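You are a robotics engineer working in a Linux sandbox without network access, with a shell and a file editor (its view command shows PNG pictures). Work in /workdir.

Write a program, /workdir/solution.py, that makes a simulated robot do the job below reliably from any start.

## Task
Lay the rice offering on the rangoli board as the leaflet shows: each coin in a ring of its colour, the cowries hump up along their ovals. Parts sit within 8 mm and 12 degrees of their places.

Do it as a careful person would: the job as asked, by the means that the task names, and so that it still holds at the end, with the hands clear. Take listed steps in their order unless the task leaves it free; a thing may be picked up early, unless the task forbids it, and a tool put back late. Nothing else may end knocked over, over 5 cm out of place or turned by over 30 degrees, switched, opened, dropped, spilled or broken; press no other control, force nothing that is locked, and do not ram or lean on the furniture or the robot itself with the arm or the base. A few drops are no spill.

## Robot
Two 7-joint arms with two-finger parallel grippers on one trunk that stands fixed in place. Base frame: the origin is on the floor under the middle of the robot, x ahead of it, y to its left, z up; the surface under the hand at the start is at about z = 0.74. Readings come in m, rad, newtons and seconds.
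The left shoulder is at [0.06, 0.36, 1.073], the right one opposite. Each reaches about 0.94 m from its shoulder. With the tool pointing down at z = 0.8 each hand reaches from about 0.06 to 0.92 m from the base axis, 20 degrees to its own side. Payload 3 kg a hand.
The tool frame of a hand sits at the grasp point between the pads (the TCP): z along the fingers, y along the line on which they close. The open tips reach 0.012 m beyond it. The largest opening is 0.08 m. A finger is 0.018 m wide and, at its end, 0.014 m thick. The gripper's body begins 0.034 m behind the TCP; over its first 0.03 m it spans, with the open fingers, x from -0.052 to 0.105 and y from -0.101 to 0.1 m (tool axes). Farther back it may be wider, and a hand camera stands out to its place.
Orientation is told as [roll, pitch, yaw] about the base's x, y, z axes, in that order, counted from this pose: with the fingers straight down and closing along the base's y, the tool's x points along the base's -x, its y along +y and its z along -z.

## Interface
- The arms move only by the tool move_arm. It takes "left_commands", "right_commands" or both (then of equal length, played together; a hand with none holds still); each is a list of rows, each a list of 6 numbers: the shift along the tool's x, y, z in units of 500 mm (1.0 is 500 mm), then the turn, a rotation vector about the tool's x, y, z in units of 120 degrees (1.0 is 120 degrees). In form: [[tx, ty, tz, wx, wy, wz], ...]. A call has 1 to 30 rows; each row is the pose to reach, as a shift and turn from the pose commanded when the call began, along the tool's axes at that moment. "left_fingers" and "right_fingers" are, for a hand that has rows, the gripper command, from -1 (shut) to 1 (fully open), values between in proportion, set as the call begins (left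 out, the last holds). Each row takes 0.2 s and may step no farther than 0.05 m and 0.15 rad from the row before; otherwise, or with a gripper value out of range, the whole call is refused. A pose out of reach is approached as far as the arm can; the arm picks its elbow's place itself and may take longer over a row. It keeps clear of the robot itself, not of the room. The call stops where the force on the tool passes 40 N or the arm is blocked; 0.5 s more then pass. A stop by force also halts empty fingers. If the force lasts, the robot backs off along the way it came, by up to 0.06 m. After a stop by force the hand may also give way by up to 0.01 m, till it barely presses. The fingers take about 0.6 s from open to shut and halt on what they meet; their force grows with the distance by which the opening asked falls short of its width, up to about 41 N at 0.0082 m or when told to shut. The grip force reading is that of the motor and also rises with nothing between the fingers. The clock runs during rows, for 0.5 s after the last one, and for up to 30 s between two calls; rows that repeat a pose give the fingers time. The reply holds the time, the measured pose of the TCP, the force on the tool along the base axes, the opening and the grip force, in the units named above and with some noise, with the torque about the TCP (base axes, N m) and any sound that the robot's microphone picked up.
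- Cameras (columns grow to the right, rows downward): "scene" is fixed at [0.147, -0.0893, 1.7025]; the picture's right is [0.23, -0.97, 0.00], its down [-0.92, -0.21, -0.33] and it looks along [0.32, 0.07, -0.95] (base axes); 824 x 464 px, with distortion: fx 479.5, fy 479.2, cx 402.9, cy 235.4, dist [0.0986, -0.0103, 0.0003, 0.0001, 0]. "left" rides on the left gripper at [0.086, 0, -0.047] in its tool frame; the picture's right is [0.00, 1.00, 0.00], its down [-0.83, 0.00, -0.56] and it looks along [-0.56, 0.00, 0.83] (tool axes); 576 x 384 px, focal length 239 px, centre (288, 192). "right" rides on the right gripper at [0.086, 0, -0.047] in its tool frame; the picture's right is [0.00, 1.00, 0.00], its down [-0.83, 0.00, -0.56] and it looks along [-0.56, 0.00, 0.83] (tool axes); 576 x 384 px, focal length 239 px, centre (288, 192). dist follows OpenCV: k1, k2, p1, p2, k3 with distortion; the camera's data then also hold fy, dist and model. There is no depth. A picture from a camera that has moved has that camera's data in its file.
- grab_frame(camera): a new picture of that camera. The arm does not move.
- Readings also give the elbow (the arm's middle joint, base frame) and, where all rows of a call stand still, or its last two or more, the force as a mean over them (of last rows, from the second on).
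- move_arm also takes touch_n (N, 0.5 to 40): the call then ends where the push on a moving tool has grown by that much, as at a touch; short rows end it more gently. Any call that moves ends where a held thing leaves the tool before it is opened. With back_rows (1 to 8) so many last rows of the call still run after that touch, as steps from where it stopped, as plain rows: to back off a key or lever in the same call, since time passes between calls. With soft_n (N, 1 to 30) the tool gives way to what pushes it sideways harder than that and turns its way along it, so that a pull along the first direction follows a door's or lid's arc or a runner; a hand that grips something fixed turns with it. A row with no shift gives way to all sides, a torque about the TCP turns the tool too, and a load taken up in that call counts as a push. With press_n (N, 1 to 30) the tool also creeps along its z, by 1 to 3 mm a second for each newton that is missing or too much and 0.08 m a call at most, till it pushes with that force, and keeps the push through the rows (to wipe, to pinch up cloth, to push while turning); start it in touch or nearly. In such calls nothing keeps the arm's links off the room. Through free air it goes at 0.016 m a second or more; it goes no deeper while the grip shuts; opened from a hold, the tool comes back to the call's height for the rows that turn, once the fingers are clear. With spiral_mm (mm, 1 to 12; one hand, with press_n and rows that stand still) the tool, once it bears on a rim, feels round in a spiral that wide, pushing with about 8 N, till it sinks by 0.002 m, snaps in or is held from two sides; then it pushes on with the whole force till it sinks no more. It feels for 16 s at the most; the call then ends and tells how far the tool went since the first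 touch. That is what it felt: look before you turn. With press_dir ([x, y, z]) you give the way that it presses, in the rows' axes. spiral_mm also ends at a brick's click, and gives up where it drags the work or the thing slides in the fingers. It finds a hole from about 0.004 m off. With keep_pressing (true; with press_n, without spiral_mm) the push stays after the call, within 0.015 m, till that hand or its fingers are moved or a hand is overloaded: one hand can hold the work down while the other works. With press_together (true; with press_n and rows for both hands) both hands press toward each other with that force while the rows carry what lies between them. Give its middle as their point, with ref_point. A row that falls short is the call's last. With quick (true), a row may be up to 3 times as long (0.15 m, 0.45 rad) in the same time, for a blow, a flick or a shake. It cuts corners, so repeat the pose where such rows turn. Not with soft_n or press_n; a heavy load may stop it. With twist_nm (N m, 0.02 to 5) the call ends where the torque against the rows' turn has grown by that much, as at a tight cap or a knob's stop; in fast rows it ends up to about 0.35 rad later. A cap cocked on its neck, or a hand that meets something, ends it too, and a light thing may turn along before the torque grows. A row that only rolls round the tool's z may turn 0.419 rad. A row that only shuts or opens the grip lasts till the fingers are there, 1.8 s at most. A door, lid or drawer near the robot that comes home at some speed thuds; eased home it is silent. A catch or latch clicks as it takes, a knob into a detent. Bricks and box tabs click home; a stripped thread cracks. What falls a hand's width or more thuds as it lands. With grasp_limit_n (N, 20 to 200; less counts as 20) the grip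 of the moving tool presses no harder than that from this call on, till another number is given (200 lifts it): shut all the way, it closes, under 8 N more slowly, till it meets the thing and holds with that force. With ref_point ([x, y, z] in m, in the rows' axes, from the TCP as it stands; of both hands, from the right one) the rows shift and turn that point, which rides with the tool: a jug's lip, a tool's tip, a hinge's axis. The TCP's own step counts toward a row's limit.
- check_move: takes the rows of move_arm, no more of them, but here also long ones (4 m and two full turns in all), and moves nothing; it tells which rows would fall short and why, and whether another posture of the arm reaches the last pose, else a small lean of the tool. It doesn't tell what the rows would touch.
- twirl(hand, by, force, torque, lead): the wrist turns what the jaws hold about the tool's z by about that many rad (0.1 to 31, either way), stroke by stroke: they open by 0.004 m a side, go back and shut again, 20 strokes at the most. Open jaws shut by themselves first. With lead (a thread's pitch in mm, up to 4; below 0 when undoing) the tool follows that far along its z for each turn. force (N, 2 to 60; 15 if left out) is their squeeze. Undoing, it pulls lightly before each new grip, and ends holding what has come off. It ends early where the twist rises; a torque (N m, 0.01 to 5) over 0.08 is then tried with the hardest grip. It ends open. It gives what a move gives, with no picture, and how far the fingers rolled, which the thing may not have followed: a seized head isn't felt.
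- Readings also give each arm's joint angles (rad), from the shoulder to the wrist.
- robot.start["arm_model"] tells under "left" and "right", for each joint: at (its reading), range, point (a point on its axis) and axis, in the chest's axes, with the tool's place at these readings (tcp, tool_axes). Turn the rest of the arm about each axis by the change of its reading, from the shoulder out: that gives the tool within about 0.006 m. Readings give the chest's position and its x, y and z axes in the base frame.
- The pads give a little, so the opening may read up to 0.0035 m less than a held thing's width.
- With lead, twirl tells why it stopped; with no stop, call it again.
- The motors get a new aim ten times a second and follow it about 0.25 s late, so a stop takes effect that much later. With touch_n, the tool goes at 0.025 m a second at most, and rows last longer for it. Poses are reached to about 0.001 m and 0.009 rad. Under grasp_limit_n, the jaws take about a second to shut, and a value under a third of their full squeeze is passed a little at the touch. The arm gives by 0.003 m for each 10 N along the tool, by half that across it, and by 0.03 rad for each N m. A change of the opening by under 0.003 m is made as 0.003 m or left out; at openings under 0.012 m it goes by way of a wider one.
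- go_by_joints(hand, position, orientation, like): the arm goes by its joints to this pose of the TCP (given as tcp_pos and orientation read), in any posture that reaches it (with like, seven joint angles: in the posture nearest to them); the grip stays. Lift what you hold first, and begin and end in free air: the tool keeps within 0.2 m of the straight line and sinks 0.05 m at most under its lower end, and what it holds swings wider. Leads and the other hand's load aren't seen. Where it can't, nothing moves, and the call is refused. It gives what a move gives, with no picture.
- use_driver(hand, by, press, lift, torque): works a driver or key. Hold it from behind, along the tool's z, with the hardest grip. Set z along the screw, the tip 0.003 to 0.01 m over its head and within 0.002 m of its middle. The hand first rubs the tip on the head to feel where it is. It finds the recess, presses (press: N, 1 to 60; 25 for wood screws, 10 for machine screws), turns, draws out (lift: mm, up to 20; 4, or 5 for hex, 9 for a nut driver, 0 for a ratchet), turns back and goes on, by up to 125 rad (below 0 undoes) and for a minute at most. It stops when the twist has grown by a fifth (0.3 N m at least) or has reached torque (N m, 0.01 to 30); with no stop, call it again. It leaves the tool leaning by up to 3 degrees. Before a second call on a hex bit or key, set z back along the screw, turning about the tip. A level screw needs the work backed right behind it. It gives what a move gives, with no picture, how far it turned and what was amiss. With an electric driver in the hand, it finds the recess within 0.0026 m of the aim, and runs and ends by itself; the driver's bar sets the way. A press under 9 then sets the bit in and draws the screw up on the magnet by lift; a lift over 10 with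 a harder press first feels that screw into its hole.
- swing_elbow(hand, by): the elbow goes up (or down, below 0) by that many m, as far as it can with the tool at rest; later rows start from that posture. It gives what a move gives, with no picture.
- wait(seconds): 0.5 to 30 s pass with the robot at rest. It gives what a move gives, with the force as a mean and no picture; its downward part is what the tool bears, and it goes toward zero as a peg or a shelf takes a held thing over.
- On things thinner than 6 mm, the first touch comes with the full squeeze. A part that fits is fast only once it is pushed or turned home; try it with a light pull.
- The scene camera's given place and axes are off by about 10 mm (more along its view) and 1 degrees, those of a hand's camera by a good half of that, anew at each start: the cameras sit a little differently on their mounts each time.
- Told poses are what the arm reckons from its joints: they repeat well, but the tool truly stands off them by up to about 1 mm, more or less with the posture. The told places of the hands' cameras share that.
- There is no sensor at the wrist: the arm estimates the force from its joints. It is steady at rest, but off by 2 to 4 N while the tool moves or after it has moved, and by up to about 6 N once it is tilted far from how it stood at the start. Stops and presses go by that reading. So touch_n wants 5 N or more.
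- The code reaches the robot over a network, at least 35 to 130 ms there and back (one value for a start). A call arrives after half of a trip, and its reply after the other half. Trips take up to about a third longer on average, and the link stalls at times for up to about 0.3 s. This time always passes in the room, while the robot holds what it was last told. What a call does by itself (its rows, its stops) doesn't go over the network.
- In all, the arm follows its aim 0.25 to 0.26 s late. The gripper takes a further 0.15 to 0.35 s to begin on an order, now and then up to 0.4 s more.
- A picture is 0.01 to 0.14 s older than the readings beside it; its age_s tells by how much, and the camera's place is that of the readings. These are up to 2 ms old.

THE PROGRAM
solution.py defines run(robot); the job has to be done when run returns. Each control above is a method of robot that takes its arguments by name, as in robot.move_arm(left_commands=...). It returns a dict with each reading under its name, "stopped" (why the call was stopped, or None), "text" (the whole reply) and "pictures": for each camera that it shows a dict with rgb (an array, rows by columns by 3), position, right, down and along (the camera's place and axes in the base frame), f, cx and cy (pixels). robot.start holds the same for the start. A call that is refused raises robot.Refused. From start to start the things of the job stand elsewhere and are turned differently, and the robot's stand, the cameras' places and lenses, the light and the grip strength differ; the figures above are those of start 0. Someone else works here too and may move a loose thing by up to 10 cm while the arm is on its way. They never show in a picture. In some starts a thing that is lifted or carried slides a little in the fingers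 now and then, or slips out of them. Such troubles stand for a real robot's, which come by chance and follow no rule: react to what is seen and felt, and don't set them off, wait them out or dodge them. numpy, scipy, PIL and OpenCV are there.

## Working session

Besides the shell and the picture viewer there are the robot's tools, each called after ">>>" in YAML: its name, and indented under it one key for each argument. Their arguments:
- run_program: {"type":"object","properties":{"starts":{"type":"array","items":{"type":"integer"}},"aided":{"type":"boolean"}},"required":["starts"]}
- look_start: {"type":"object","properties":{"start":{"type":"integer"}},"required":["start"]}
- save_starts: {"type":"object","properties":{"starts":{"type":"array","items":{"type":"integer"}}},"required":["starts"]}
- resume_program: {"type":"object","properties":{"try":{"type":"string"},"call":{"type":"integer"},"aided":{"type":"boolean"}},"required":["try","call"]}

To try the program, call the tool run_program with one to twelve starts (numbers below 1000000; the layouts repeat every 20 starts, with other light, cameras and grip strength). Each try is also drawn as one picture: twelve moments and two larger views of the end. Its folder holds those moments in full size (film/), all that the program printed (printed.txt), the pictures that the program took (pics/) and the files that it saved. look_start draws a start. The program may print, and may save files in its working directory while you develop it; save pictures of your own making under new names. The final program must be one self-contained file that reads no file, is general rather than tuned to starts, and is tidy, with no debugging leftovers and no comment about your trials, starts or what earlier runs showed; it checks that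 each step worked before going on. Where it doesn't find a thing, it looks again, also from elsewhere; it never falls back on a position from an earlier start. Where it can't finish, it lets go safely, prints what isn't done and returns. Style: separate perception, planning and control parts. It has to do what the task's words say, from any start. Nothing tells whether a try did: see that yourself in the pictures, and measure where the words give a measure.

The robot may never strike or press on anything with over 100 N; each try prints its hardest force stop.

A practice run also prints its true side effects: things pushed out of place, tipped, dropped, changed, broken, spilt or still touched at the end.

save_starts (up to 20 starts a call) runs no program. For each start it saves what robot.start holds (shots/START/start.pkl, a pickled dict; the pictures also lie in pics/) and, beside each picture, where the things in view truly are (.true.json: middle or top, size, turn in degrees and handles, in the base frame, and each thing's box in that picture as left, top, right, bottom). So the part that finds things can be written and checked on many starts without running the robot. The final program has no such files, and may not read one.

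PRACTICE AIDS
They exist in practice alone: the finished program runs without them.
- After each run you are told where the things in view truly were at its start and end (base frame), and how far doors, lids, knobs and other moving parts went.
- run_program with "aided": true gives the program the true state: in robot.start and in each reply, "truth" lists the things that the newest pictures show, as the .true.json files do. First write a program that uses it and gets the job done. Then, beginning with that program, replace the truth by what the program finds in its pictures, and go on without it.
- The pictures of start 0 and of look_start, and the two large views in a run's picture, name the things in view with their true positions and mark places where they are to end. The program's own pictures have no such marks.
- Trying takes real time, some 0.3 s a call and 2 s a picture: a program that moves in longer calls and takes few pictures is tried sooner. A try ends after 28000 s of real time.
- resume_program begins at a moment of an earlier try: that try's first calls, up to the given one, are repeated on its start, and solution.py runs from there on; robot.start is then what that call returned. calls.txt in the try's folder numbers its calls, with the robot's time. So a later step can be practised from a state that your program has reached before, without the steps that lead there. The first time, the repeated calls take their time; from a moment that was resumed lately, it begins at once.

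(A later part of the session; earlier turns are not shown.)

View /workdir/runs/002_start2/pics/000_scene.png

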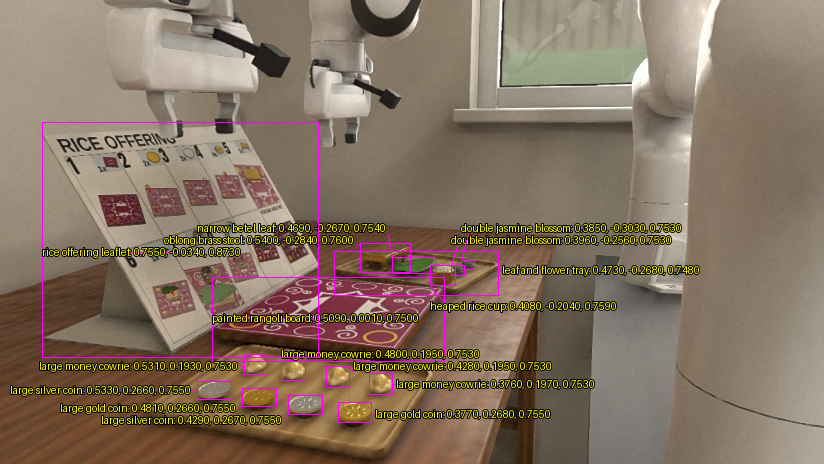

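```bash
cd /workdir; cat > lib0.py <<'EOF'
import numpy as np, json, pickle
from scipy.spatial.transform import Rotation as Rot
R0=np.diag([-1.,1.,-1.])
def rpy(r,p,y): return Rot.from_euler('xyz',[r,p,y]).as_matrix()@R0
class Bot:
    def __init__(s,robot):
        s.r=robot; s.last=robot.start
    def pose(s,h):
        return np.array(s.last[h+'_tcp_pos']), rpy(*s.last[h+'_orientation'])
    def go(s,h,p,R=None,fingers=None,step=0.04,hold=0,**kw):
        p0,Ra=s.pose(h)
        R=Ra if R is None else R
        d=Ra.T@(np.array(p)-p0); w=Rot.from_matrix(Ra.T@R).as_rotvec()
        n=int(max(1,np.ceil(np.linalg.norm(d)/step),np.ceil(np.linalg.norm(w)/0.13)))
        n=min(n,30)
        rows=[list(map(float,np.r_[d*(i+1)/n/0.5,w*(i+1)/n/np.radians(120)])) for i in range(n)]
        rows+= [rows[-1]]*hold
        a={h+'_commands':rows}
        if fingers is not None: a[h+'_fingers']=fingers
        s.last=s.r.move_arm(**a,**kw)
        print(h,'goal',np.round(p,4),'at',s.last[h+'_tcp_pos'],s.last[h+'_orientation'],'F',s.last[h+'_contact_force'],'gap',s.last[h+'_finger_gap'],s.last[h+'_grip_force'],'stop',s.last['stopped'],'t',s.last['clock'],list(s.last.get('pictures',{})))
        return s.last
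    def snap(s,c):
        return s.r.grab_frame(camera=c)
EOF
cat lib0.py > solution.py; cat >> solution.py <<'EOF'
def run(robot):
    b=Bot(robot)
    print(robot.start.keys())
    b.go('left',[0.45,0.35,1.0],rpy(0,0,0))
    print(b.last['text'])
    R=rpy(0,np.radians(-25),0)
    off=R@np.array([0.086,0,-0.047])
    n=np.array([-0.85,0,0.53])
    for z,x in ((0.92,0.775),(0.82,0.71)):
        for y in (-0.16,-0.03,0.09):
            c=np.array([x,y-0.0,z])+0.17*n
            b.go('right',c-off,R)
            r=b.snap('right')
    print(r['text'])
    b.go('right',[0.55,-0.03,0.95],rpy(0,np.radians(30),0)); b.snap('right')
    b.go('right',[0.48,-0.29,0.90],rpy(0,np.radians(30),0)); b.snap('right')
    b.go('right',[0.50,-0.29,0.83],rpy(0,0,0)); b.snap('right')
    b.go('right',[0.44,-0.29,0.81],rpy(0,0,0)); b.snap('right')
    b.go('left',[0.48,0.226,0.90],rpy(0,np.radians(30),0)); b.snap('left')
    b.go('left',[0.50,0.226,0.80],rpy(0,0,0)); b.snap('left')
EOF
```

```text
(no output)
```

>>> run_program:
  starts: [2]
  aided: true

```text
start 2: the program ran to its end; ended at 25 s after 25 calls; force stops 0; side effects: none; picture: runs/003_start2/film.png
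truly, at the start (base frame, m): painted rangoli board middle [0.509, 0.001, 0.75], turned -89.0 degrees; large gold coin middle [0.377, 0.268, 0.755], turned -91.0 degrees; large gold coin middle [0.481, 0.266, 0.755], turned -91.0 degrees; large silver coin middle [0.533, 0.266, 0.755], turned -91.0 degrees; large silver coin middle [0.429, 0.267, 0.755], turned -91.0 degrees; large money cowrie middle [0.376, 0.197, 0.753], turned -91.0 degrees; large money cowrie middle [0.428, 0.195, 0.753], turned 89.0 degrees; large money cowrie middle [0.48, 0.195, 0.753], turned -91.0 degrees; large money cowrie middle [0.531, 0.193, 0.753], turned 89.0 degrees; double jasmine blossom middle [0.396, -0.256, 0.753], turned -103.0 degrees; double jasmine blossom middle [0.385, -0.303, 0.753], turned -103.0 degrees; oblong brass stool middle [0.54, -0.284, 0.76], turned -103.0 degrees; narrow betel leaf middle [0.469, -0.267, 0.754], turned -103.0 degrees; heaped rice cup middle [0.408, -0.204, 0.759], turned -103.0 degrees; leaf and flower tray middle [0.473, -0.268, 0.748], turned -103.0 degrees; rice offering leaflet middle [0.755, -0.034, 0.873], turned -90.0 degrees
truly, at the end (base frame, m): painted rangoli board middle [0.509, 0.001, 0.75], turned -89.0 degrees; large gold coin middle [0.377, 0.268, 0.755], turned -91.0 degrees; large gold coin middle [0.481, 0.266, 0.755], turned -91.0 degrees; large silver coin middle [0.533, 0.266, 0.755], turned -91.0 degrees; large silver coin middle [0.429, 0.267, 0.755], turned -91.0 degrees; large money cowrie middle [0.376, 0.197, 0.753], turned -91.0 degrees; large money cowrie middle [0.428, 0.195, 0.753], turned 89.0 degrees; large money cowrie middle [0.48, 0.195, 0.753], turned -91.0 degrees; large money cowrie middle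 [0.531, 0.193, 0.753], turned 89.0 degrees; double jasmine blossom middle [0.396, -0.256, 0.753], turned -103.0 degrees; double jasmine blossom middle [0.385, -0.303, 0.753], turned -103.0 degrees; oblong brass stool middle [0.54, -0.284, 0.76], turned -103.0 degrees; narrow betel leaf middle [0.469, -0.267, 0.754], turned -103.0 degrees; heaped rice cup middle [0.408, -0.204, 0.759], turned -103.0 degrees; coin and shell tray middle [0.454, 0.231, 0.747], turned -91.0 degrees; leaf and flower tray middle [0.473, -0.268, 0.748], turned -103.0 degrees
.0, -2.4, -2.9] gap 0.0799 0.0 stop None t 1.8 []
clock: 1.8
left_tcp_pos: [0.4496, 0.3507, 0.9994]
left_orientation: [-0.003, -0.003, 0.0]
left_contact_force: [1.0, -2.4, -2.9]
left_moment: [0.26, -0.09, -0.13]
left_finger_gap: 0.0799
left_grip_force: 0.0
left_joint angles: [0.068, -0.386, -0.045, 2.676, -0.019, 0.85, 0.037]
left_elbow: [0.0179, 0.3668, 1.3972]
right_tcp_pos: [0.598, -0.2185, 0.986]
right_orientation: [0.0, 0.0, 0.0]
right_contact_force: [-0.5, -0.3, 0.3]
right_moment: [0.1, -0.08, 0.0]
right_finger_gap: 0.0799
right_grip_force: 0.1
right_joint angles: [0.169, 0.124, 0.091, 2.143, -0.014, 0.874, 0.267]
right_elbow: [0.178, -0.3319, 1.3758]
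left joints allow a turn about the tool's z of: [4.363, -2.793]
chest position: [0.0001, -0.0002, 1.0731]
chest axes: [[1.0, 0.0, -0.0001], [0.0, 1.0, 0.0], [0.0001, 0.0, 1.0]]
right goal [ 0.7283 -0.16    1.0038] at [0.7278, -0.1598, 1.0036] [-0.003, -0.433, 0.005] F [0.1, -0.6, 0.4] gap 0.0799 0.1 stop None t 3.2 []
right goal [ 0.7283 -0.03    1.0038] at [0.7292, -0.0302, 1.0045] [-0.004, -0.436, -0.002] F [0.5, -0.7, 0.2] gap 0.0799 0.0 stop None t 4.7 []
right goal [0.7283 0.09   1.0038] at [0.7288, 0.0894, 1.0045] [0.009, -0.438, -0.009] F [-0.5, -0.7, -0.7] gap 0.0799 0.1 stop None t 6.2 []
right goal [ 0.6633 -0.16    0.9038] at [0.6641, -0.1592, 0.9045] [0.004, -0.441, 0.0] F [1.0, 1.0, -0.3] gap 0.0799 0.0 stop None t 8.4 []
right goal [ 0.6633 -0.03    0.9038] at [0.6628, -0.0313, 0.9033] [-0.002, -0.431, 0.007] F [0.6, 0.1, 0.9] gap 0.0799 0.0 stop None t 10.6 []
right goal [0.6633 0.09   0.9038] at [0.6634, 0.0898, 0.9031] [-0.009, -0.438, 0.002] F [1.2, -0.1, -0.5] gap 0.0799 0.0 stop None t 12.3 []
taken
right goal [ 0.55 -0.03  0.95] at [0.5508, -0.0291, 0.9497] [0.0, 0.522, 0.0] F [-1.4, 1.0, 0.2] gap 0.0799 0.1 stop None t 15.3 []
right goal [ 0.48 -0.29  0.9 ] at [0.4792, -0.2897, 0.8988] [0.004, 0.522, 0.002] F [-2.1, 1.2, -0.1] gap 0.0799 0.2 stop None t 18.2 []
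right goal [ 0.5  -0.29  0.83] at [0.5002, -0.2902, 0.8299] [0.0, 0.003, 0.0] F [-0.7, 0.3, 0.2] gap 0.0799 0.1 stop None t 20.6 []
right goal [ 0.44 -0.29  0.81] at [0.4396, -0.2901, 0.8096] [0.003, -0.003, -0.002] F [0.4, -0.6, -0.2] gap 0.0799 0.1 stop None t 21.7 []
left goal [0.48  0.226 0.9  ] at [0.48, 0.2259, 0.9003] [0.002, 0.525, 0.0] F [1.0, 0.9, -2.1] gap 0.0799 0.0 stop None t 23.4 []
left goal [0.5   0.226 0.8  ] at [0.5003, 0.2254, 0.8] [0.0, 0.002, 0.002] F [1.6, 0.0, -2.1] gap 0.0799 0.0 stop None t 25.2 []
```

```bash
cd /workdir; ls runs/003_start2 runs/003_start2/pics | head -60; python3 -c "
from PIL import Image
import glob
f=sorted(glob.glob('runs/003_start2/pics/*_right.png'))
print(f)
f=[x for x in f if '000_' not in x]
W=Image.new('RGB',(576*3,384*2))
for i,k in enumerate([2,1,0,5,4,3]):
    W.paste(Image.open(f[k]).rotate(180),((i%3)*576,(i//3)*384))
W.save('v/a.png')
"
```

```text
runs/003_start2:
calls.txt
film
film.png
pics
printed.txt
solution.py

runs/003_start2/pics:
000_left.json
000_left.png
000_right.json
000_right.png
000_scene.json
000_scene.png
003_right.json
003_right.png
005_right.json
005_right.png
008_right.json
008_right.png
010_right.json
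010_right.png
012_right.json
012_right.png
015_right.json
015_right.png
017_right.json
017_right.png
020_right.json
020_right.png
022_right.json
022_right.png
024_right.json
024_right.png
027_left.json
027_left.png
029_left.json
029_left.png
['runs/003_start2/pics/000_right.png', 'runs/003_start2/pics/003_right.png', 'runs/003_start2/pics/005_right.png', 'runs/003_start2/pics/008_right.png', 'runs/003_start2/pics/010_right.png', 'runs/003_start2/pics/012_right.png', 'runs/003_start2/pics/015_right.png', 'runs/003_start2/pics/017_right.png', 'runs/003_start2/pics/020_right.png', 'runs/003_start2/pics/022_right.png', 'runs/003_start2/pics/024_right.png']
```

View /workdir/v/a.png

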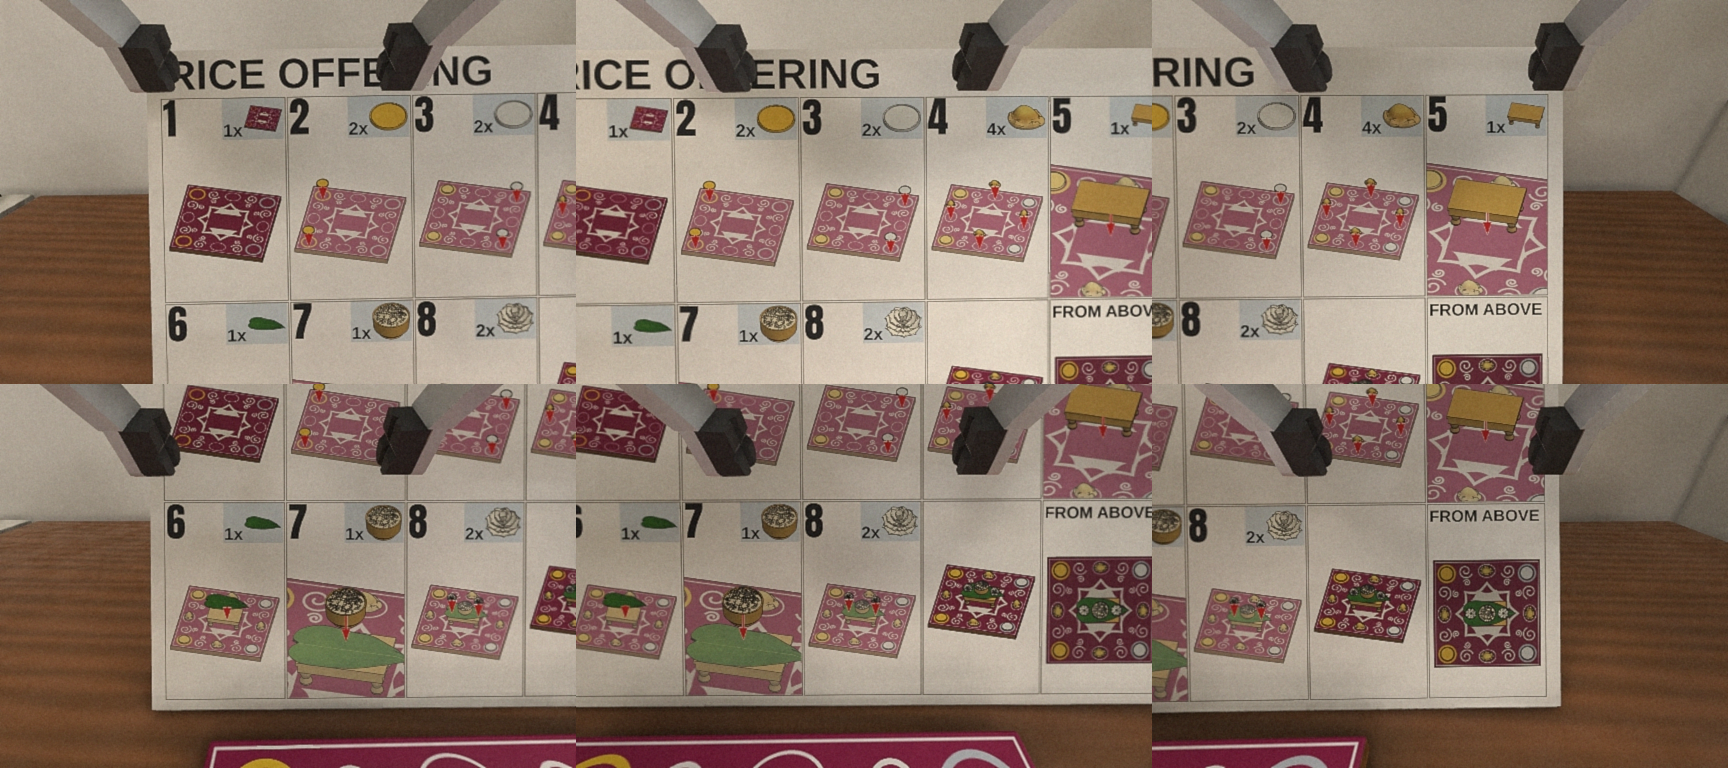

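```bash
cd /workdir; python3 -c "
from PIL import Image
f=['017_right','020_right','022_right','024_right','027_left','029_left']
W=Image.new('RGB',(576*3,384*2))
for i,k in enumerate(f):
    W.paste(Image.open('runs/003_start2/pics/'+k+'.png').rotate(180),((i%3)*576,(i//3)*384))
W.save('v/a.png')
"
```

```text
(no output)
```

View /workdir/v/a.png

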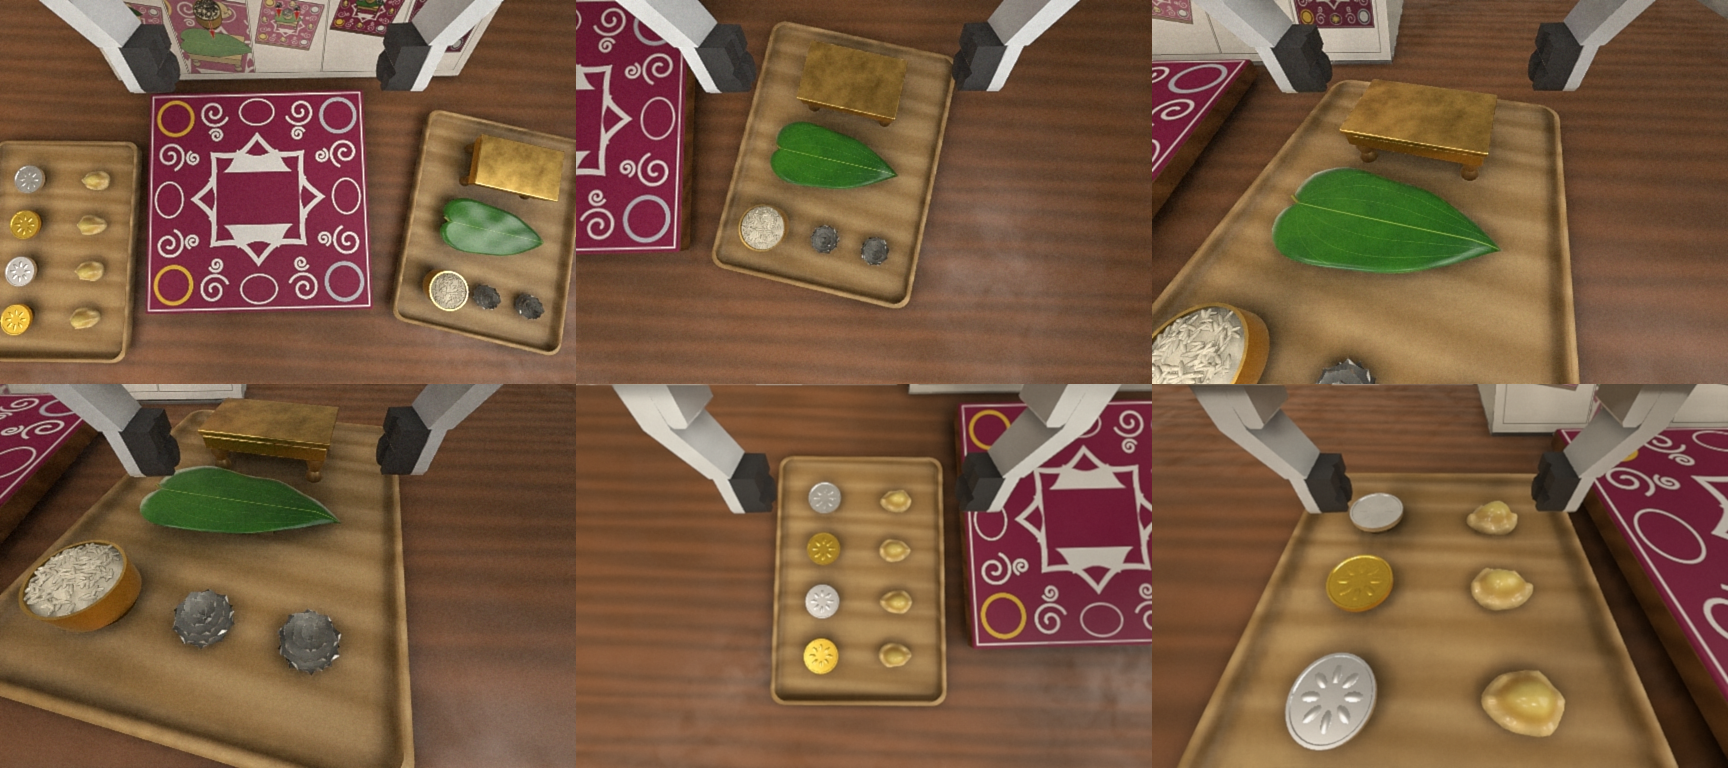

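View /workdir/runs/003_start2/film.png

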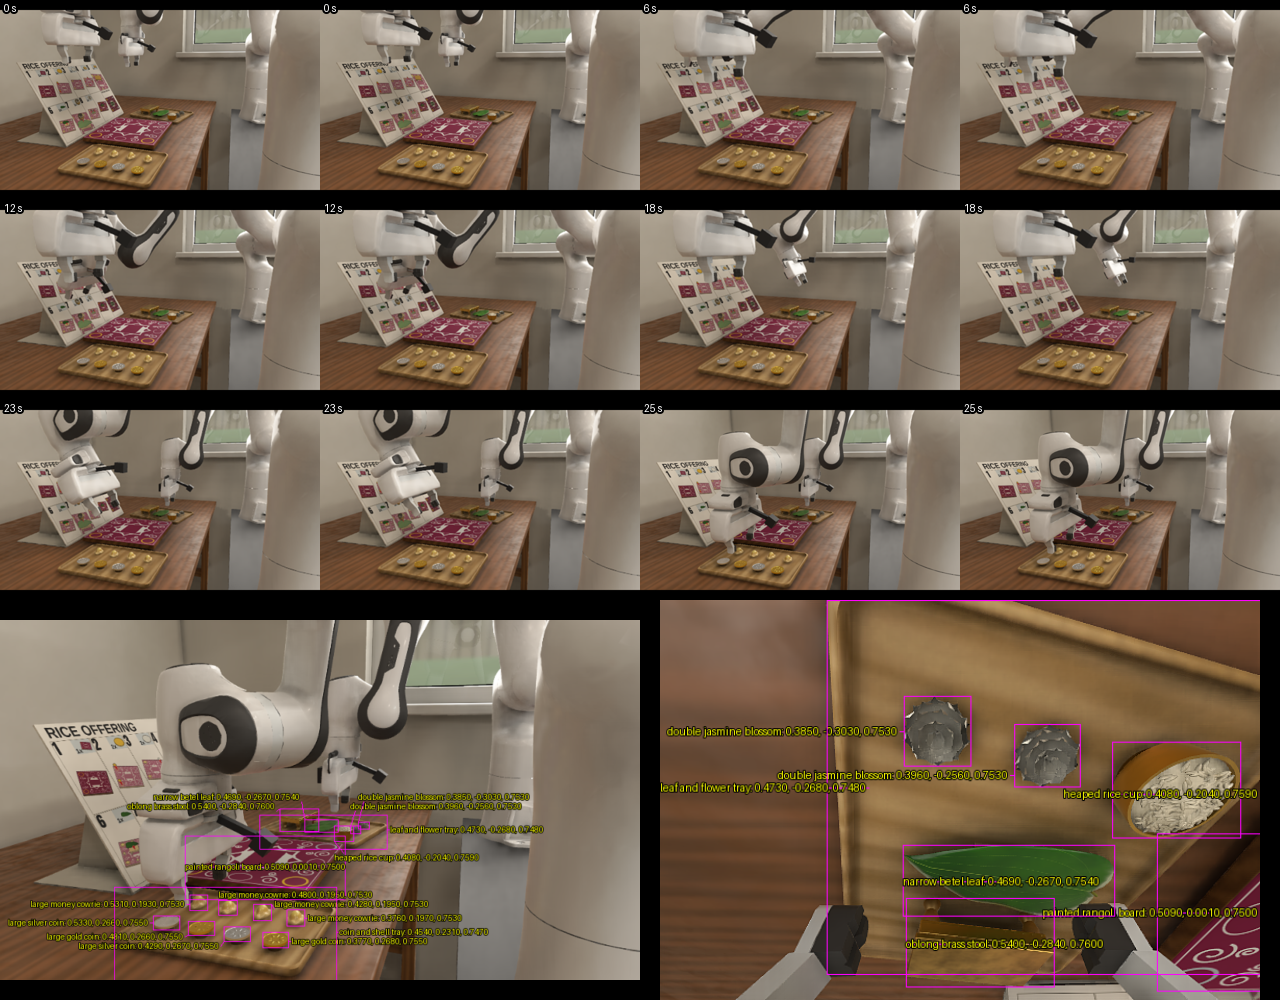

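```bash
cd /workdir; cat > geo.py <<'EOF'
import numpy as np, json, cv2
def load(p):
    c=json.load(open(p+'.json')); c={k:(np.array(v) if isinstance(v,list) else v) for k,v in c.items()}
    c['rgb']=cv2.imread(p+'.png')[:,:,::-1].copy(); return c
def ray(c,u,v):
    d=c['along']+c['right']*(u-c['cx'])/c['f']+c['down']*(v-c['cy'])/c['f']; return d/np.linalg.norm(d)
def tri(obs):
    A=np.zeros((3,3));b=np.zeros(3)
    for c,u,v in obs:
        d=ray(c,u,v);M=np.eye(3)-np.outer(d,d);A+=M;b+=M@c['position']
    return np.linalg.solve(A,b)
EOF
python3 -c "
from geo import *
P='runs/003_start2/pics/'
L={k:load(P+k+'_right') for k in ['003','005','008','010','012','015']}
r=lambda k,x,y:(L[k],575-x,383-y)
print(tri([r('008',416,97),r('005',801-576,97),r('003',1175-1152,95)]))
print(tri([r('015',406,503-384),r('012',803-576,503-384),r('010',1187-1152,506-384)]))
print(tri([r('015',405,696-384),r('012',802-576,694-384),r('010',1189-1152,699-384)]))
"
cat lib0.py > solution.py; cat >> solution.py <<'EOF'
def run(robot):
    b=Bot(robot)
    b.go('left',[0.45,0.35,1.0],rpy(0,0,0))
    R=rpy(0,np.radians(-27),0)
    off=R@np.array([0.086,0,-0.047])
    n=np.array([-0.875,0,0.485])
    for y in (-0.195,-0.17,-0.115,-0.035,0.045):
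        c=np.array([0.69,y-0.0,0.795])+0.125*n
        b.go('right',c-off,R)
        r=b.snap('right')
    b.go('right',[0.5,-0.2,0.95],rpy(0,0,0))
    R=rpy(0,np.radians(-40),0)
    off=R@np.array([0.086,0,-0.047])
    b.go('right',np.array([0.30,-0.26,0.90])-off,R)
    b.go('right',np.array([0.30,-0.26,0.79])-off,R); b.snap('right')
    b.go('right',np.array([0.30,-0.26,0.90])-off,R)
    b.go('left',np.array([0.29,0.23,0.90])-off,R)
    b.go('left',np.array([0.29,0.23,0.785])-off,R); b.snap('left')
    b.go('left',np.array([0.29,0.23,0.90])-off,R)
EOF
```

```text
[0.79070052 0.0081364  0.98488151]
[0.72728044 0.00893951 0.86977543]
[0.66157984 0.0085951  0.75782258]
```

>>> run_program:
  starts: [2]
  aided: true

```text
start 2: the program ran to its end; ended at 23 s after 20 calls; force stops 0; side effects: none; picture: runs/004_start2/film.png
truly, at the start (base frame, m): painted rangoli board middle [0.509, 0.001, 0.75], turned -89.0 degrees; large gold coin middle [0.377, 0.268, 0.755], turned -91.0 degrees; large gold coin middle [0.481, 0.266, 0.755], turned -91.0 degrees; large silver coin middle [0.533, 0.266, 0.755], turned -91.0 degrees; large silver coin middle [0.429, 0.267, 0.755], turned -91.0 degrees; large money cowrie middle [0.376, 0.197, 0.753], turned -91.0 degrees; large money cowrie middle [0.428, 0.195, 0.753], turned 89.0 degrees; large money cowrie middle [0.48, 0.195, 0.753], turned -91.0 degrees; large money cowrie middle [0.531, 0.193, 0.753], turned 89.0 degrees; double jasmine blossom middle [0.396, -0.256, 0.753], turned -103.0 degrees; double jasmine blossom middle [0.385, -0.303, 0.753], turned -103.0 degrees; oblong brass stool middle [0.54, -0.284, 0.76], turned -103.0 degrees; narrow betel leaf middle [0.469, -0.267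, 0.754], turned -103.0 degrees; heaped rice cup middle [0.408, -0.204, 0.759], turned -103.0 degrees; leaf and flower tray middle [0.473, -0.268, 0.748], turned -103.0 degrees; rice offering leaflet middle [0.755, -0.034, 0.873], turned -90.0 degrees
truly, at the end (base frame, m): painted rangoli board middle [0.509, 0.001, 0.75], turned -89.0 degrees; large gold coin middle [0.377, 0.268, 0.755], turned -91.0 degrees; large gold coin middle [0.481, 0.266, 0.755], turned -91.0 degrees; large silver coin middle [0.533, 0.266, 0.755], turned -91.0 degrees; large silver coin middle [0.429, 0.267, 0.755], turned -91.0 degrees; large money cowrie middle [0.376, 0.197, 0.753], turned -91.0 degrees; large money cowrie middle [0.428, 0.195, 0.753], turned 89.0 degrees; large money cowrie middle [0.48, 0.195, 0.753], turned -91.0 degrees; large money cowrie middle [0.531, 0.193, 0.753], turned 89.0 degrees; double jasmine blossom middle [0.396, -0.256, 0.753], turned -103.0 degrees; oblong brass stool middle [0.54, -0.284, 0.76], turned -103.0 degrees; narrow betel leaf middle [0.469, -0.267, 0.754], turned -103.0 degrees; heaped rice cup middle [0.408, -0.204, 0.759], turned -103.0 degrees; coin and shell tray middle [0.454, 0.231, 0.747], turned -91.0 degrees; leaf and flower tray middle [0.473, -0.268, 0.748], turned -103.0 degrees; rice offering leaflet middle [0.755, -0.034, 0.873], turned -90.0 degrees
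left goal [0.45 0.35 1.  ] at [0.4496, 0.3507, 0.9994] [-0.003, -0.003, 0.0] F [1.0, -2.4, -2.9] gap 0.0799 0.0 stop None t 1.8 []
right goal [ 0.6786 -0.195   0.8528] at [0.6776, -0.1944, 0.8531] [0.0, -0.471, 0.0] F [0.8, -0.8, 0.5] gap 0.0799 0.1 stop None t 3.3 []
right goal [ 0.6786 -0.17    0.8528] at [0.6786, -0.1707, 0.8521] [-0.002, -0.473, -0.002] F [0.9, -0.8, -0.3] gap 0.0799 0.0 stop None t 4.2 []
right goal [ 0.6786 -0.115   0.8528] at [0.679, -0.115, 0.8536] [-0.002, -0.471, -0.002] F [1.2, -1.0, 0.3] gap 0.0799 0.1 stop None t 5.2 []
right goal [ 0.6786 -0.035   0.8528] at [0.6788, -0.0349, 0.8524] [0.0, -0.471, 0.005] F [1.2, -0.4, 0.9] gap 0.0799 0.0 stop None t 6.5 []
right goal [0.6786 0.045  0.8528] at [0.6776, 0.0446, 0.8537] [0.0, -0.471, 0.005] F [0.1, -0.8, 0.0] gap 0.0799 0.0 stop None t 7.5 []
right goal [ 0.5  -0.2   0.95] at [0.499, -0.1988, 0.9489] [0.005, -0.002, -0.005] F [0.9, 1.6, -0.6] gap 0.0799 0.0 stop None t 9.8 []
right goal [ 0.3961 -0.26    0.9193] at [0.3962, -0.2607, 0.9206] [0.002, -0.698, 0.003] F [2.7, -0.8, 0.1] gap 0.0799 0.1 stop None t 14.4 []
right goal [ 0.3961 -0.26    0.8093] at [0.3959, -0.2598, 0.8088] [-0.003, -0.7, 0.003] F [1.8, -0.2, 1.4] gap 0.0799 0.1 stop None t 15.6 []
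right goal [ 0.3961 -0.26    0.9193] at [0.3963, -0.2607, 0.9187] [0.0, -0.691, -0.005] F [1.5, 0.5, -1.0] gap 0.0799 0.1 stop None t 16.8 []
left goal [0.3861 0.23   0.9193] at [0.3852, 0.2309, 0.9189] [0.0, -0.7, 0.001] F [-0.7, 0.3, -3.3] gap 0.0799 0.1 stop None t 20.3 []
left goal [0.3861 0.23   0.8043] at [0.387, 0.2296, 0.8042] [0.0, -0.7, 0.0] F [-2.2, -0.9, -0.6] gap 0.0799 0.1 stop None t 21.6 []
left goal [0.3861 0.23   0.9193] at [0.3858, 0.23, 0.919] [0.002, -0.693, -0.003] F [0.1, -0.4, -3.4] gap 0.0799 0.0 stop None t 22.9 []
```

```bash
cd /workdir; ls runs/004_start2/pics/*.png; python3 -c "
from geo import *
import glob
f=[x[:-4] for x in sorted(glob.glob('runs/004_start2/pics/*.png')) if '000_' not in x]
# rectify leaflet
def rect(c,y0,y1,s0,s1,res=0.0002):
    O=np.array([0.66158,0,0.75782]);U=np.array([0.494,0,0.869])
    ys=np.arange(y0,y1,-res);ss=np.arange(s1,s0,-res)
    P=O+ys[None,:,None]*np.array([0,1,0])+ss[:,None,None]*U-c['position']
    z=P@c['along'];u=c['cx']+c['f']*(P@c['right'])/z;v=c['cy']+c['f']*(P@c['down'])/z
    return cv2.remap(c['rgb'],u.astype('f4'),v.astype('f4'),cv2.INTER_CUBIC)
a=rect(load(f[0]),-0.155,-0.240,0.01,0.095,0.0001);b=rect(load(f[2]),-0.07,-0.155,0.01,0.095,0.0001)
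cv2.imwrite('v/a.png',np.clip(np.hstack([b,a])[:,:,::-1]*1.4,0,255).astype('u1'))
a=rect(load(f[3]),0.005,-0.075,0.0,0.095,0.00015);b=rect(load(f[4]),0.17,0.005,0.0,0.095,0.00015)
s=np.hstack([cv2.resize(load(k)['rgb'][::-1,::-1],None,fx=1.4,fy=1.4,interpolation=cv2.INTER_CUBIC) for k in f[5:7]])
t=np.hstack([b,a]);w=min(t.shape[1],s.shape[1])
cv2.imwrite('v/b.png',np.clip(np.vstack([t[:,:w],s[:,:w]])[:,:,::-1]*1.3,0,255).astype('u1'))
"
```

```text
runs/004_start2/pics/000_left.png
runs/004_start2/pics/000_right.png
runs/004_start2/pics/000_scene.png
runs/004_start2/pics/003_right.png
runs/004_start2/pics/005_right.png
runs/004_start2/pics/008_right.png
runs/004_start2/pics/010_right.png
runs/004_start2/pics/012_right.png
runs/004_start2/pics/017_right.png
runs/004_start2/pics/022_left.png
```

View /workdir/v/a.png

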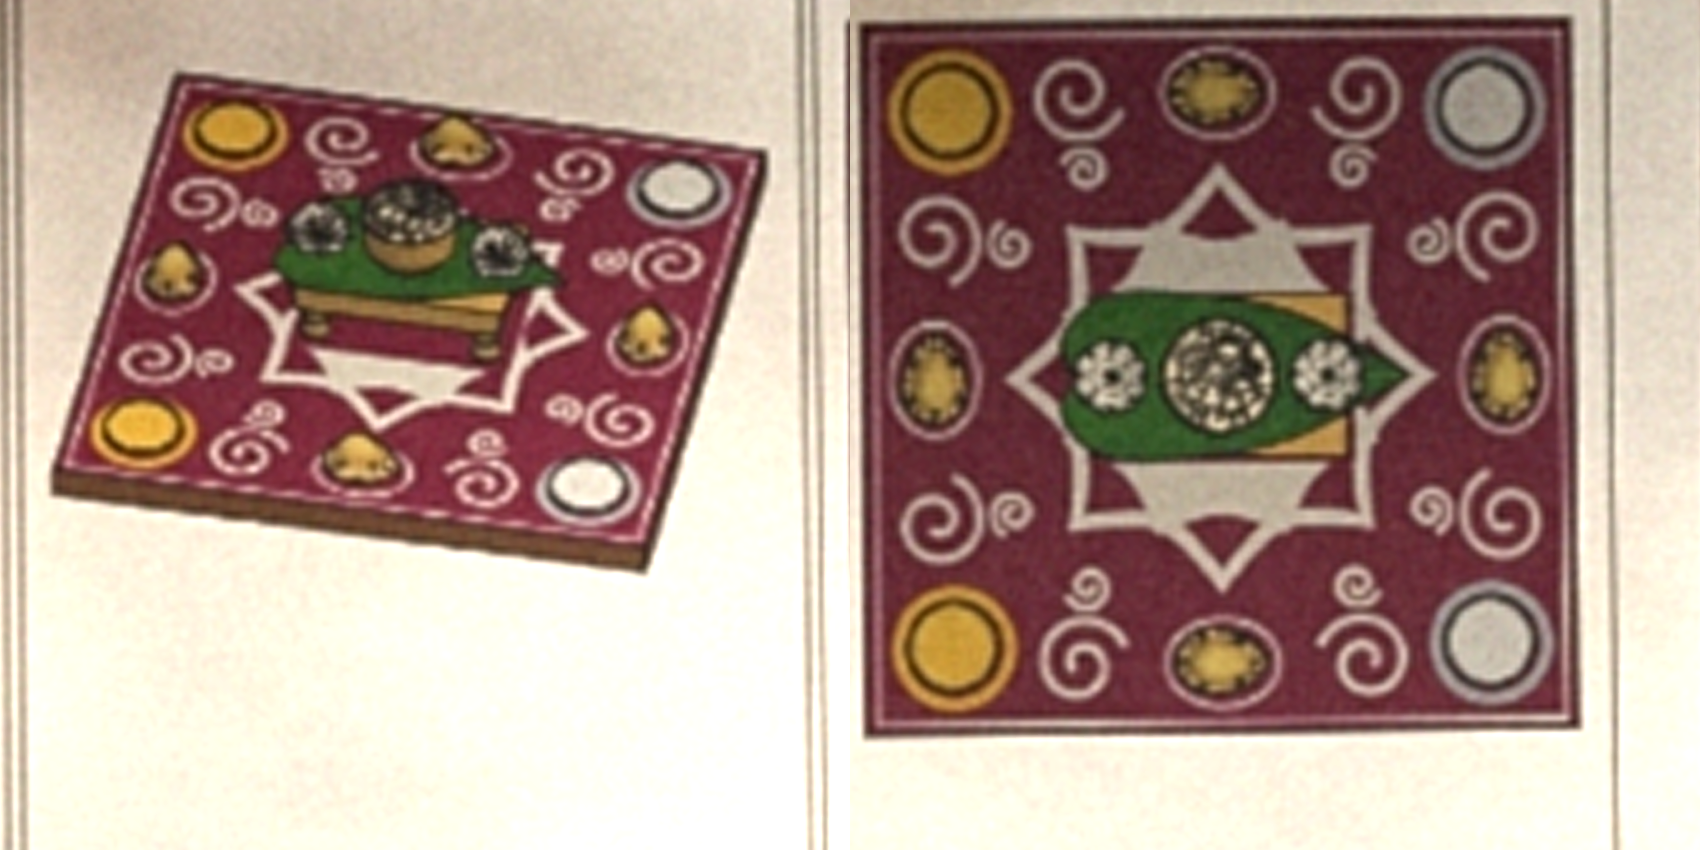

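View /workdir/v/b.png

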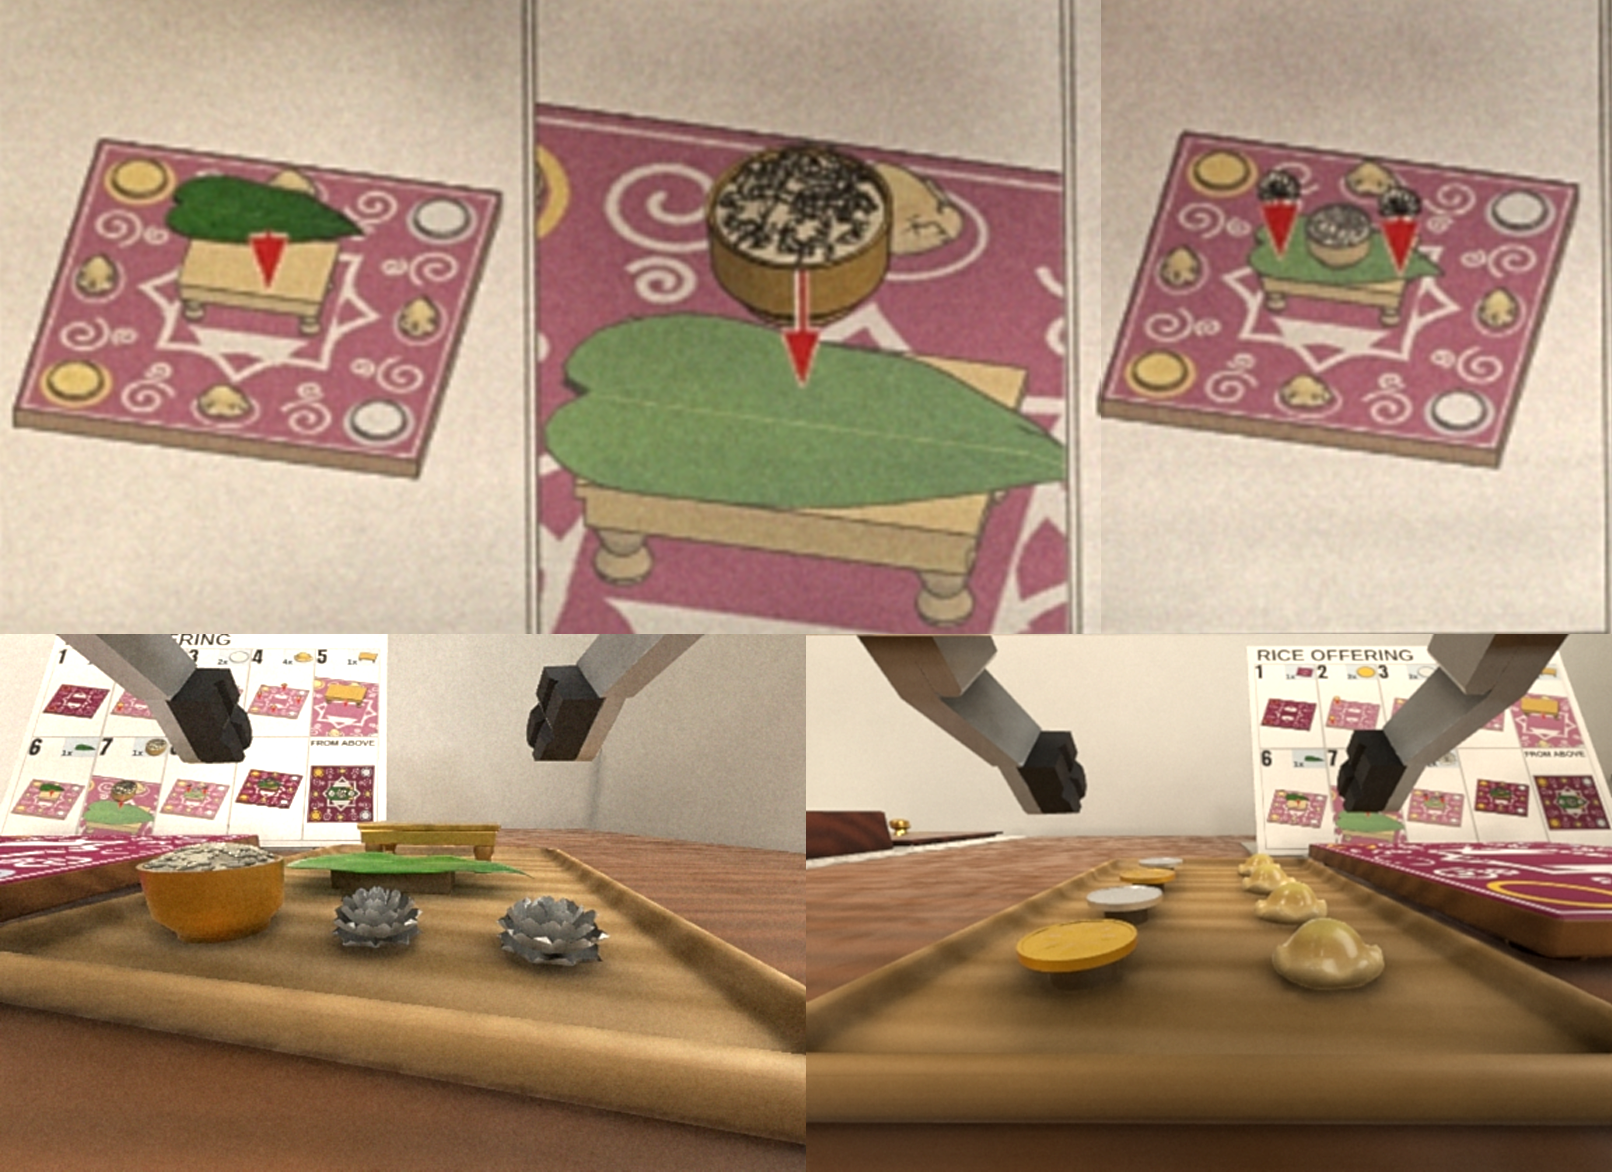

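```bash
cd /workdir
cat > lib1.py <<'EOF'
import numpy as np, json, pickle
from scipy.spatial.transform import Rotation as Rot
R0=np.diag([-1.,1.,-1.])
D=np.radians
def rpy(r,p,y): return Rot.from_euler('xyz',[r,p,y]).as_matrix()@R0
class Bot:
    def __init__(s,robot):
        s.r=robot; s.last=robot.start; s.aim={h:s.pose(h) for h in('left','right')}; s.truth=robot.start.get('truth'); s.v=True
    def pose(s,h):
        return np.array(s.last[h+'_tcp_pos']), rpy(*s.last[h+'_orientation'])
    def go(s,h,p=None,R=None,gap=None,step=0.04,hold=0,**kw):
        p0,Ra=s.aim[h]
        R=Ra if R is None else R
        p=p0 if p is None else np.array(p)
        d=Ra.T@(np.array(p)-p0); w=Rot.from_matrix(Ra.T@R).as_rotvec()
        n=int(max(1,np.ceil(np.linalg.norm(d)/step*1.3),np.ceil(np.linalg.norm(w)/0.14*1.3)))
        n=min(n,30-hold)
        t=np.arange(1,n+1)/n; k=t-0.25*np.sin(2*np.pi*t)/(2*np.pi)
        rows=[list(map(float,np.r_[d*a/0.5,w*a/np.radians(120)])) for a in k]
        rows+= [rows[-1]]*hold
        a={h+'_commands':rows}
        if gap is not None: a[h+'_fingers']=float(np.clip(gap/0.04-1,-1,1))
        s.last=s.r.move_arm(**a,**kw)
        q,Q=s.pose(h)
        s.aim[h]=(p,R) if s.last['stopped'] is None and np.linalg.norm(q-p)<0.004 else (q,Q)
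        if s.v: print(h[0],np.round(p,3),'err',np.round((q-p)*1000,1),np.round(np.degrees(Rot.from_matrix(Q@R.T).magnitude()),1),'F',s.last[h+'_contact_force'],'gap',s.last[h+'_finger_gap'],s.last[h+'_grip_force'],s.last['stopped'] or '',s.last['clock'])
        return s.last
    def snap(s,c):
        r=s.r.grab_frame(camera=c); s.truth=r.get('truth'); return r
    def things(s,name):
        t=s.truth['things'] if isinstance(s.truth,dict) else s.truth
        return [x for x in t if name in x['name']]
EOF
cat lib1.py > solution.py; cat >> solution.py <<'EOF'
def run(robot):
    b=Bot(robot)
    print(str(b.truth)[:300])
    B=b.things('rangoli')[0]; by=D(B['yaw']+90); U=np.array([np.sin(by),-np.cos(by),0]); W=np.array([np.cos(by),np.sin(by),0]); C=np.array(B['centre'])
    T={n:sorted(b.things(n),key=lambda t:t['centre'][0]) for n in ['gold','silver','cowrie','stool','betel','cup','blossom']}
    b.go('right',[0.42,-0.45,1.0],rpy(0,0,0))
    b.go('left',[C[0]-0.05,C[1],0.80],rpy(0,0,0),gap=0.032)
    b.go('left',[C[0]-0.05,C[1],0.778])
    b.go('left',[C[0]-0.05,C[1],0.765],step=0.0012,touch_n=5); print(b.last['text'][:200])
    b.go('left',[C[0]-0.05,C[1],0.83])
    def pp(h,name,t,gyaw,gz,gap,u,w,pyaw,pz,du=0,lim=20,up=0.83):
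        print('==',name)
        c=np.array(t['centre']); ty=D(t['yaw']%180-90); c=c+du*np.array([np.sin(ty),-np.cos(ty),0])
        b.go(h,[c[0],c[1],up],rpy(0,0,ty+D(gyaw)),gap=gap)
        b.go(h,[c[0],c[1],gz+0.012],step=0.02)
        b.go(h,gap=0,grasp_limit_n=lim)
        b.go(h,[c[0],c[1],up],step=0.02)
        b.snap(h); print('  held',[(x['centre'],x['yaw'],x['tilt'],x['foot_top_z']) for x in b.things(name) if np.hypot(*(np.array(x['centre'])-c)[:2])<0.03])
        q=C+(u+du)*U+w*W
        b.go(h,[q[0],q[1],up],rpy(0,0,by+D(pyaw)),step=0.03)
        b.go(h,[q[0],q[1],pz+0.012+0.006],step=0.02)
        b.go(h,[q[0],q[1],pz+0.012],step=0.002,touch_n=6)
        b.go(h,gap=min(0.08,b.last[h+'_finger_gap']+0.010))
        b.go(h,[q[0],q[1],up+0.03],step=0.02)
        b.snap(h); print('  put',np.round(C+u*U+w*W,4),[(x['centre'],x['yaw'],x['tilt'],x['foot_top_z']) for x in b.things(name) if np.hypot(*(np.array(x['centre'])-q)[:2])<0.04])
    a=0.0936;o=0.0995
    pp('left','gold',T['gold'][0],0,0.7525,0.05,-a,a,0,0.7605)
    pp('left','gold',T['gold'][1],0,0.7535,0.05,-a,-a,0,0.7605)
    pp('left','silver',T['silver'][0],0,0.7515,0.05,a,a,0,0.7605)
    pp('left','silver',T['silver'][1],0,0.7545,0.05,a,-a,0,0.7605)
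    pp('left','cowrie',T['cowrie'][3],0,0.7465,0.046,0,o,0,0.762)
    pp('left','cowrie',T['cowrie'][0],-90,0.7465,0.036,o,0,0,0.762)
    pp('left','cowrie',T['cowrie'][1],-90,0.7465,0.036,-o,0,0,0.762)
    pp('left','cowrie',T['cowrie'][2],-90,0.7465,0.036,0,-o,-90,0.762)
    b.go('left',[0.42,0.45,1.0],rpy(0,0,0))
    pp('right','stool',T['stool'][0],90,0.762,0.074,0,0,90,0.7775,up=0.85)
    pp('right','betel',T['betel'][0],90,0.748,0.074,0.0056,0,90,0.786,du=-0.02,up=0.85)
    pp('right','cup',T['cup'][0],90,0.754,0.058,0,0,90,0.803,up=0.86)
    pp('right','blossom',T['blossom'][0],90,0.7465,0.044,-0.038,0,90,0.7955,up=0.86)
    pp('right','blossom',T['blossom'][1],90,0.7465,0.044,0.038,0,90,0.7955,up=0.86)
    b.go('right',[C[0],C[1],0.93],rpy(0,D(34),0),gap=0.08); b.snap('right')
EOF
```

```text
(no output)
```

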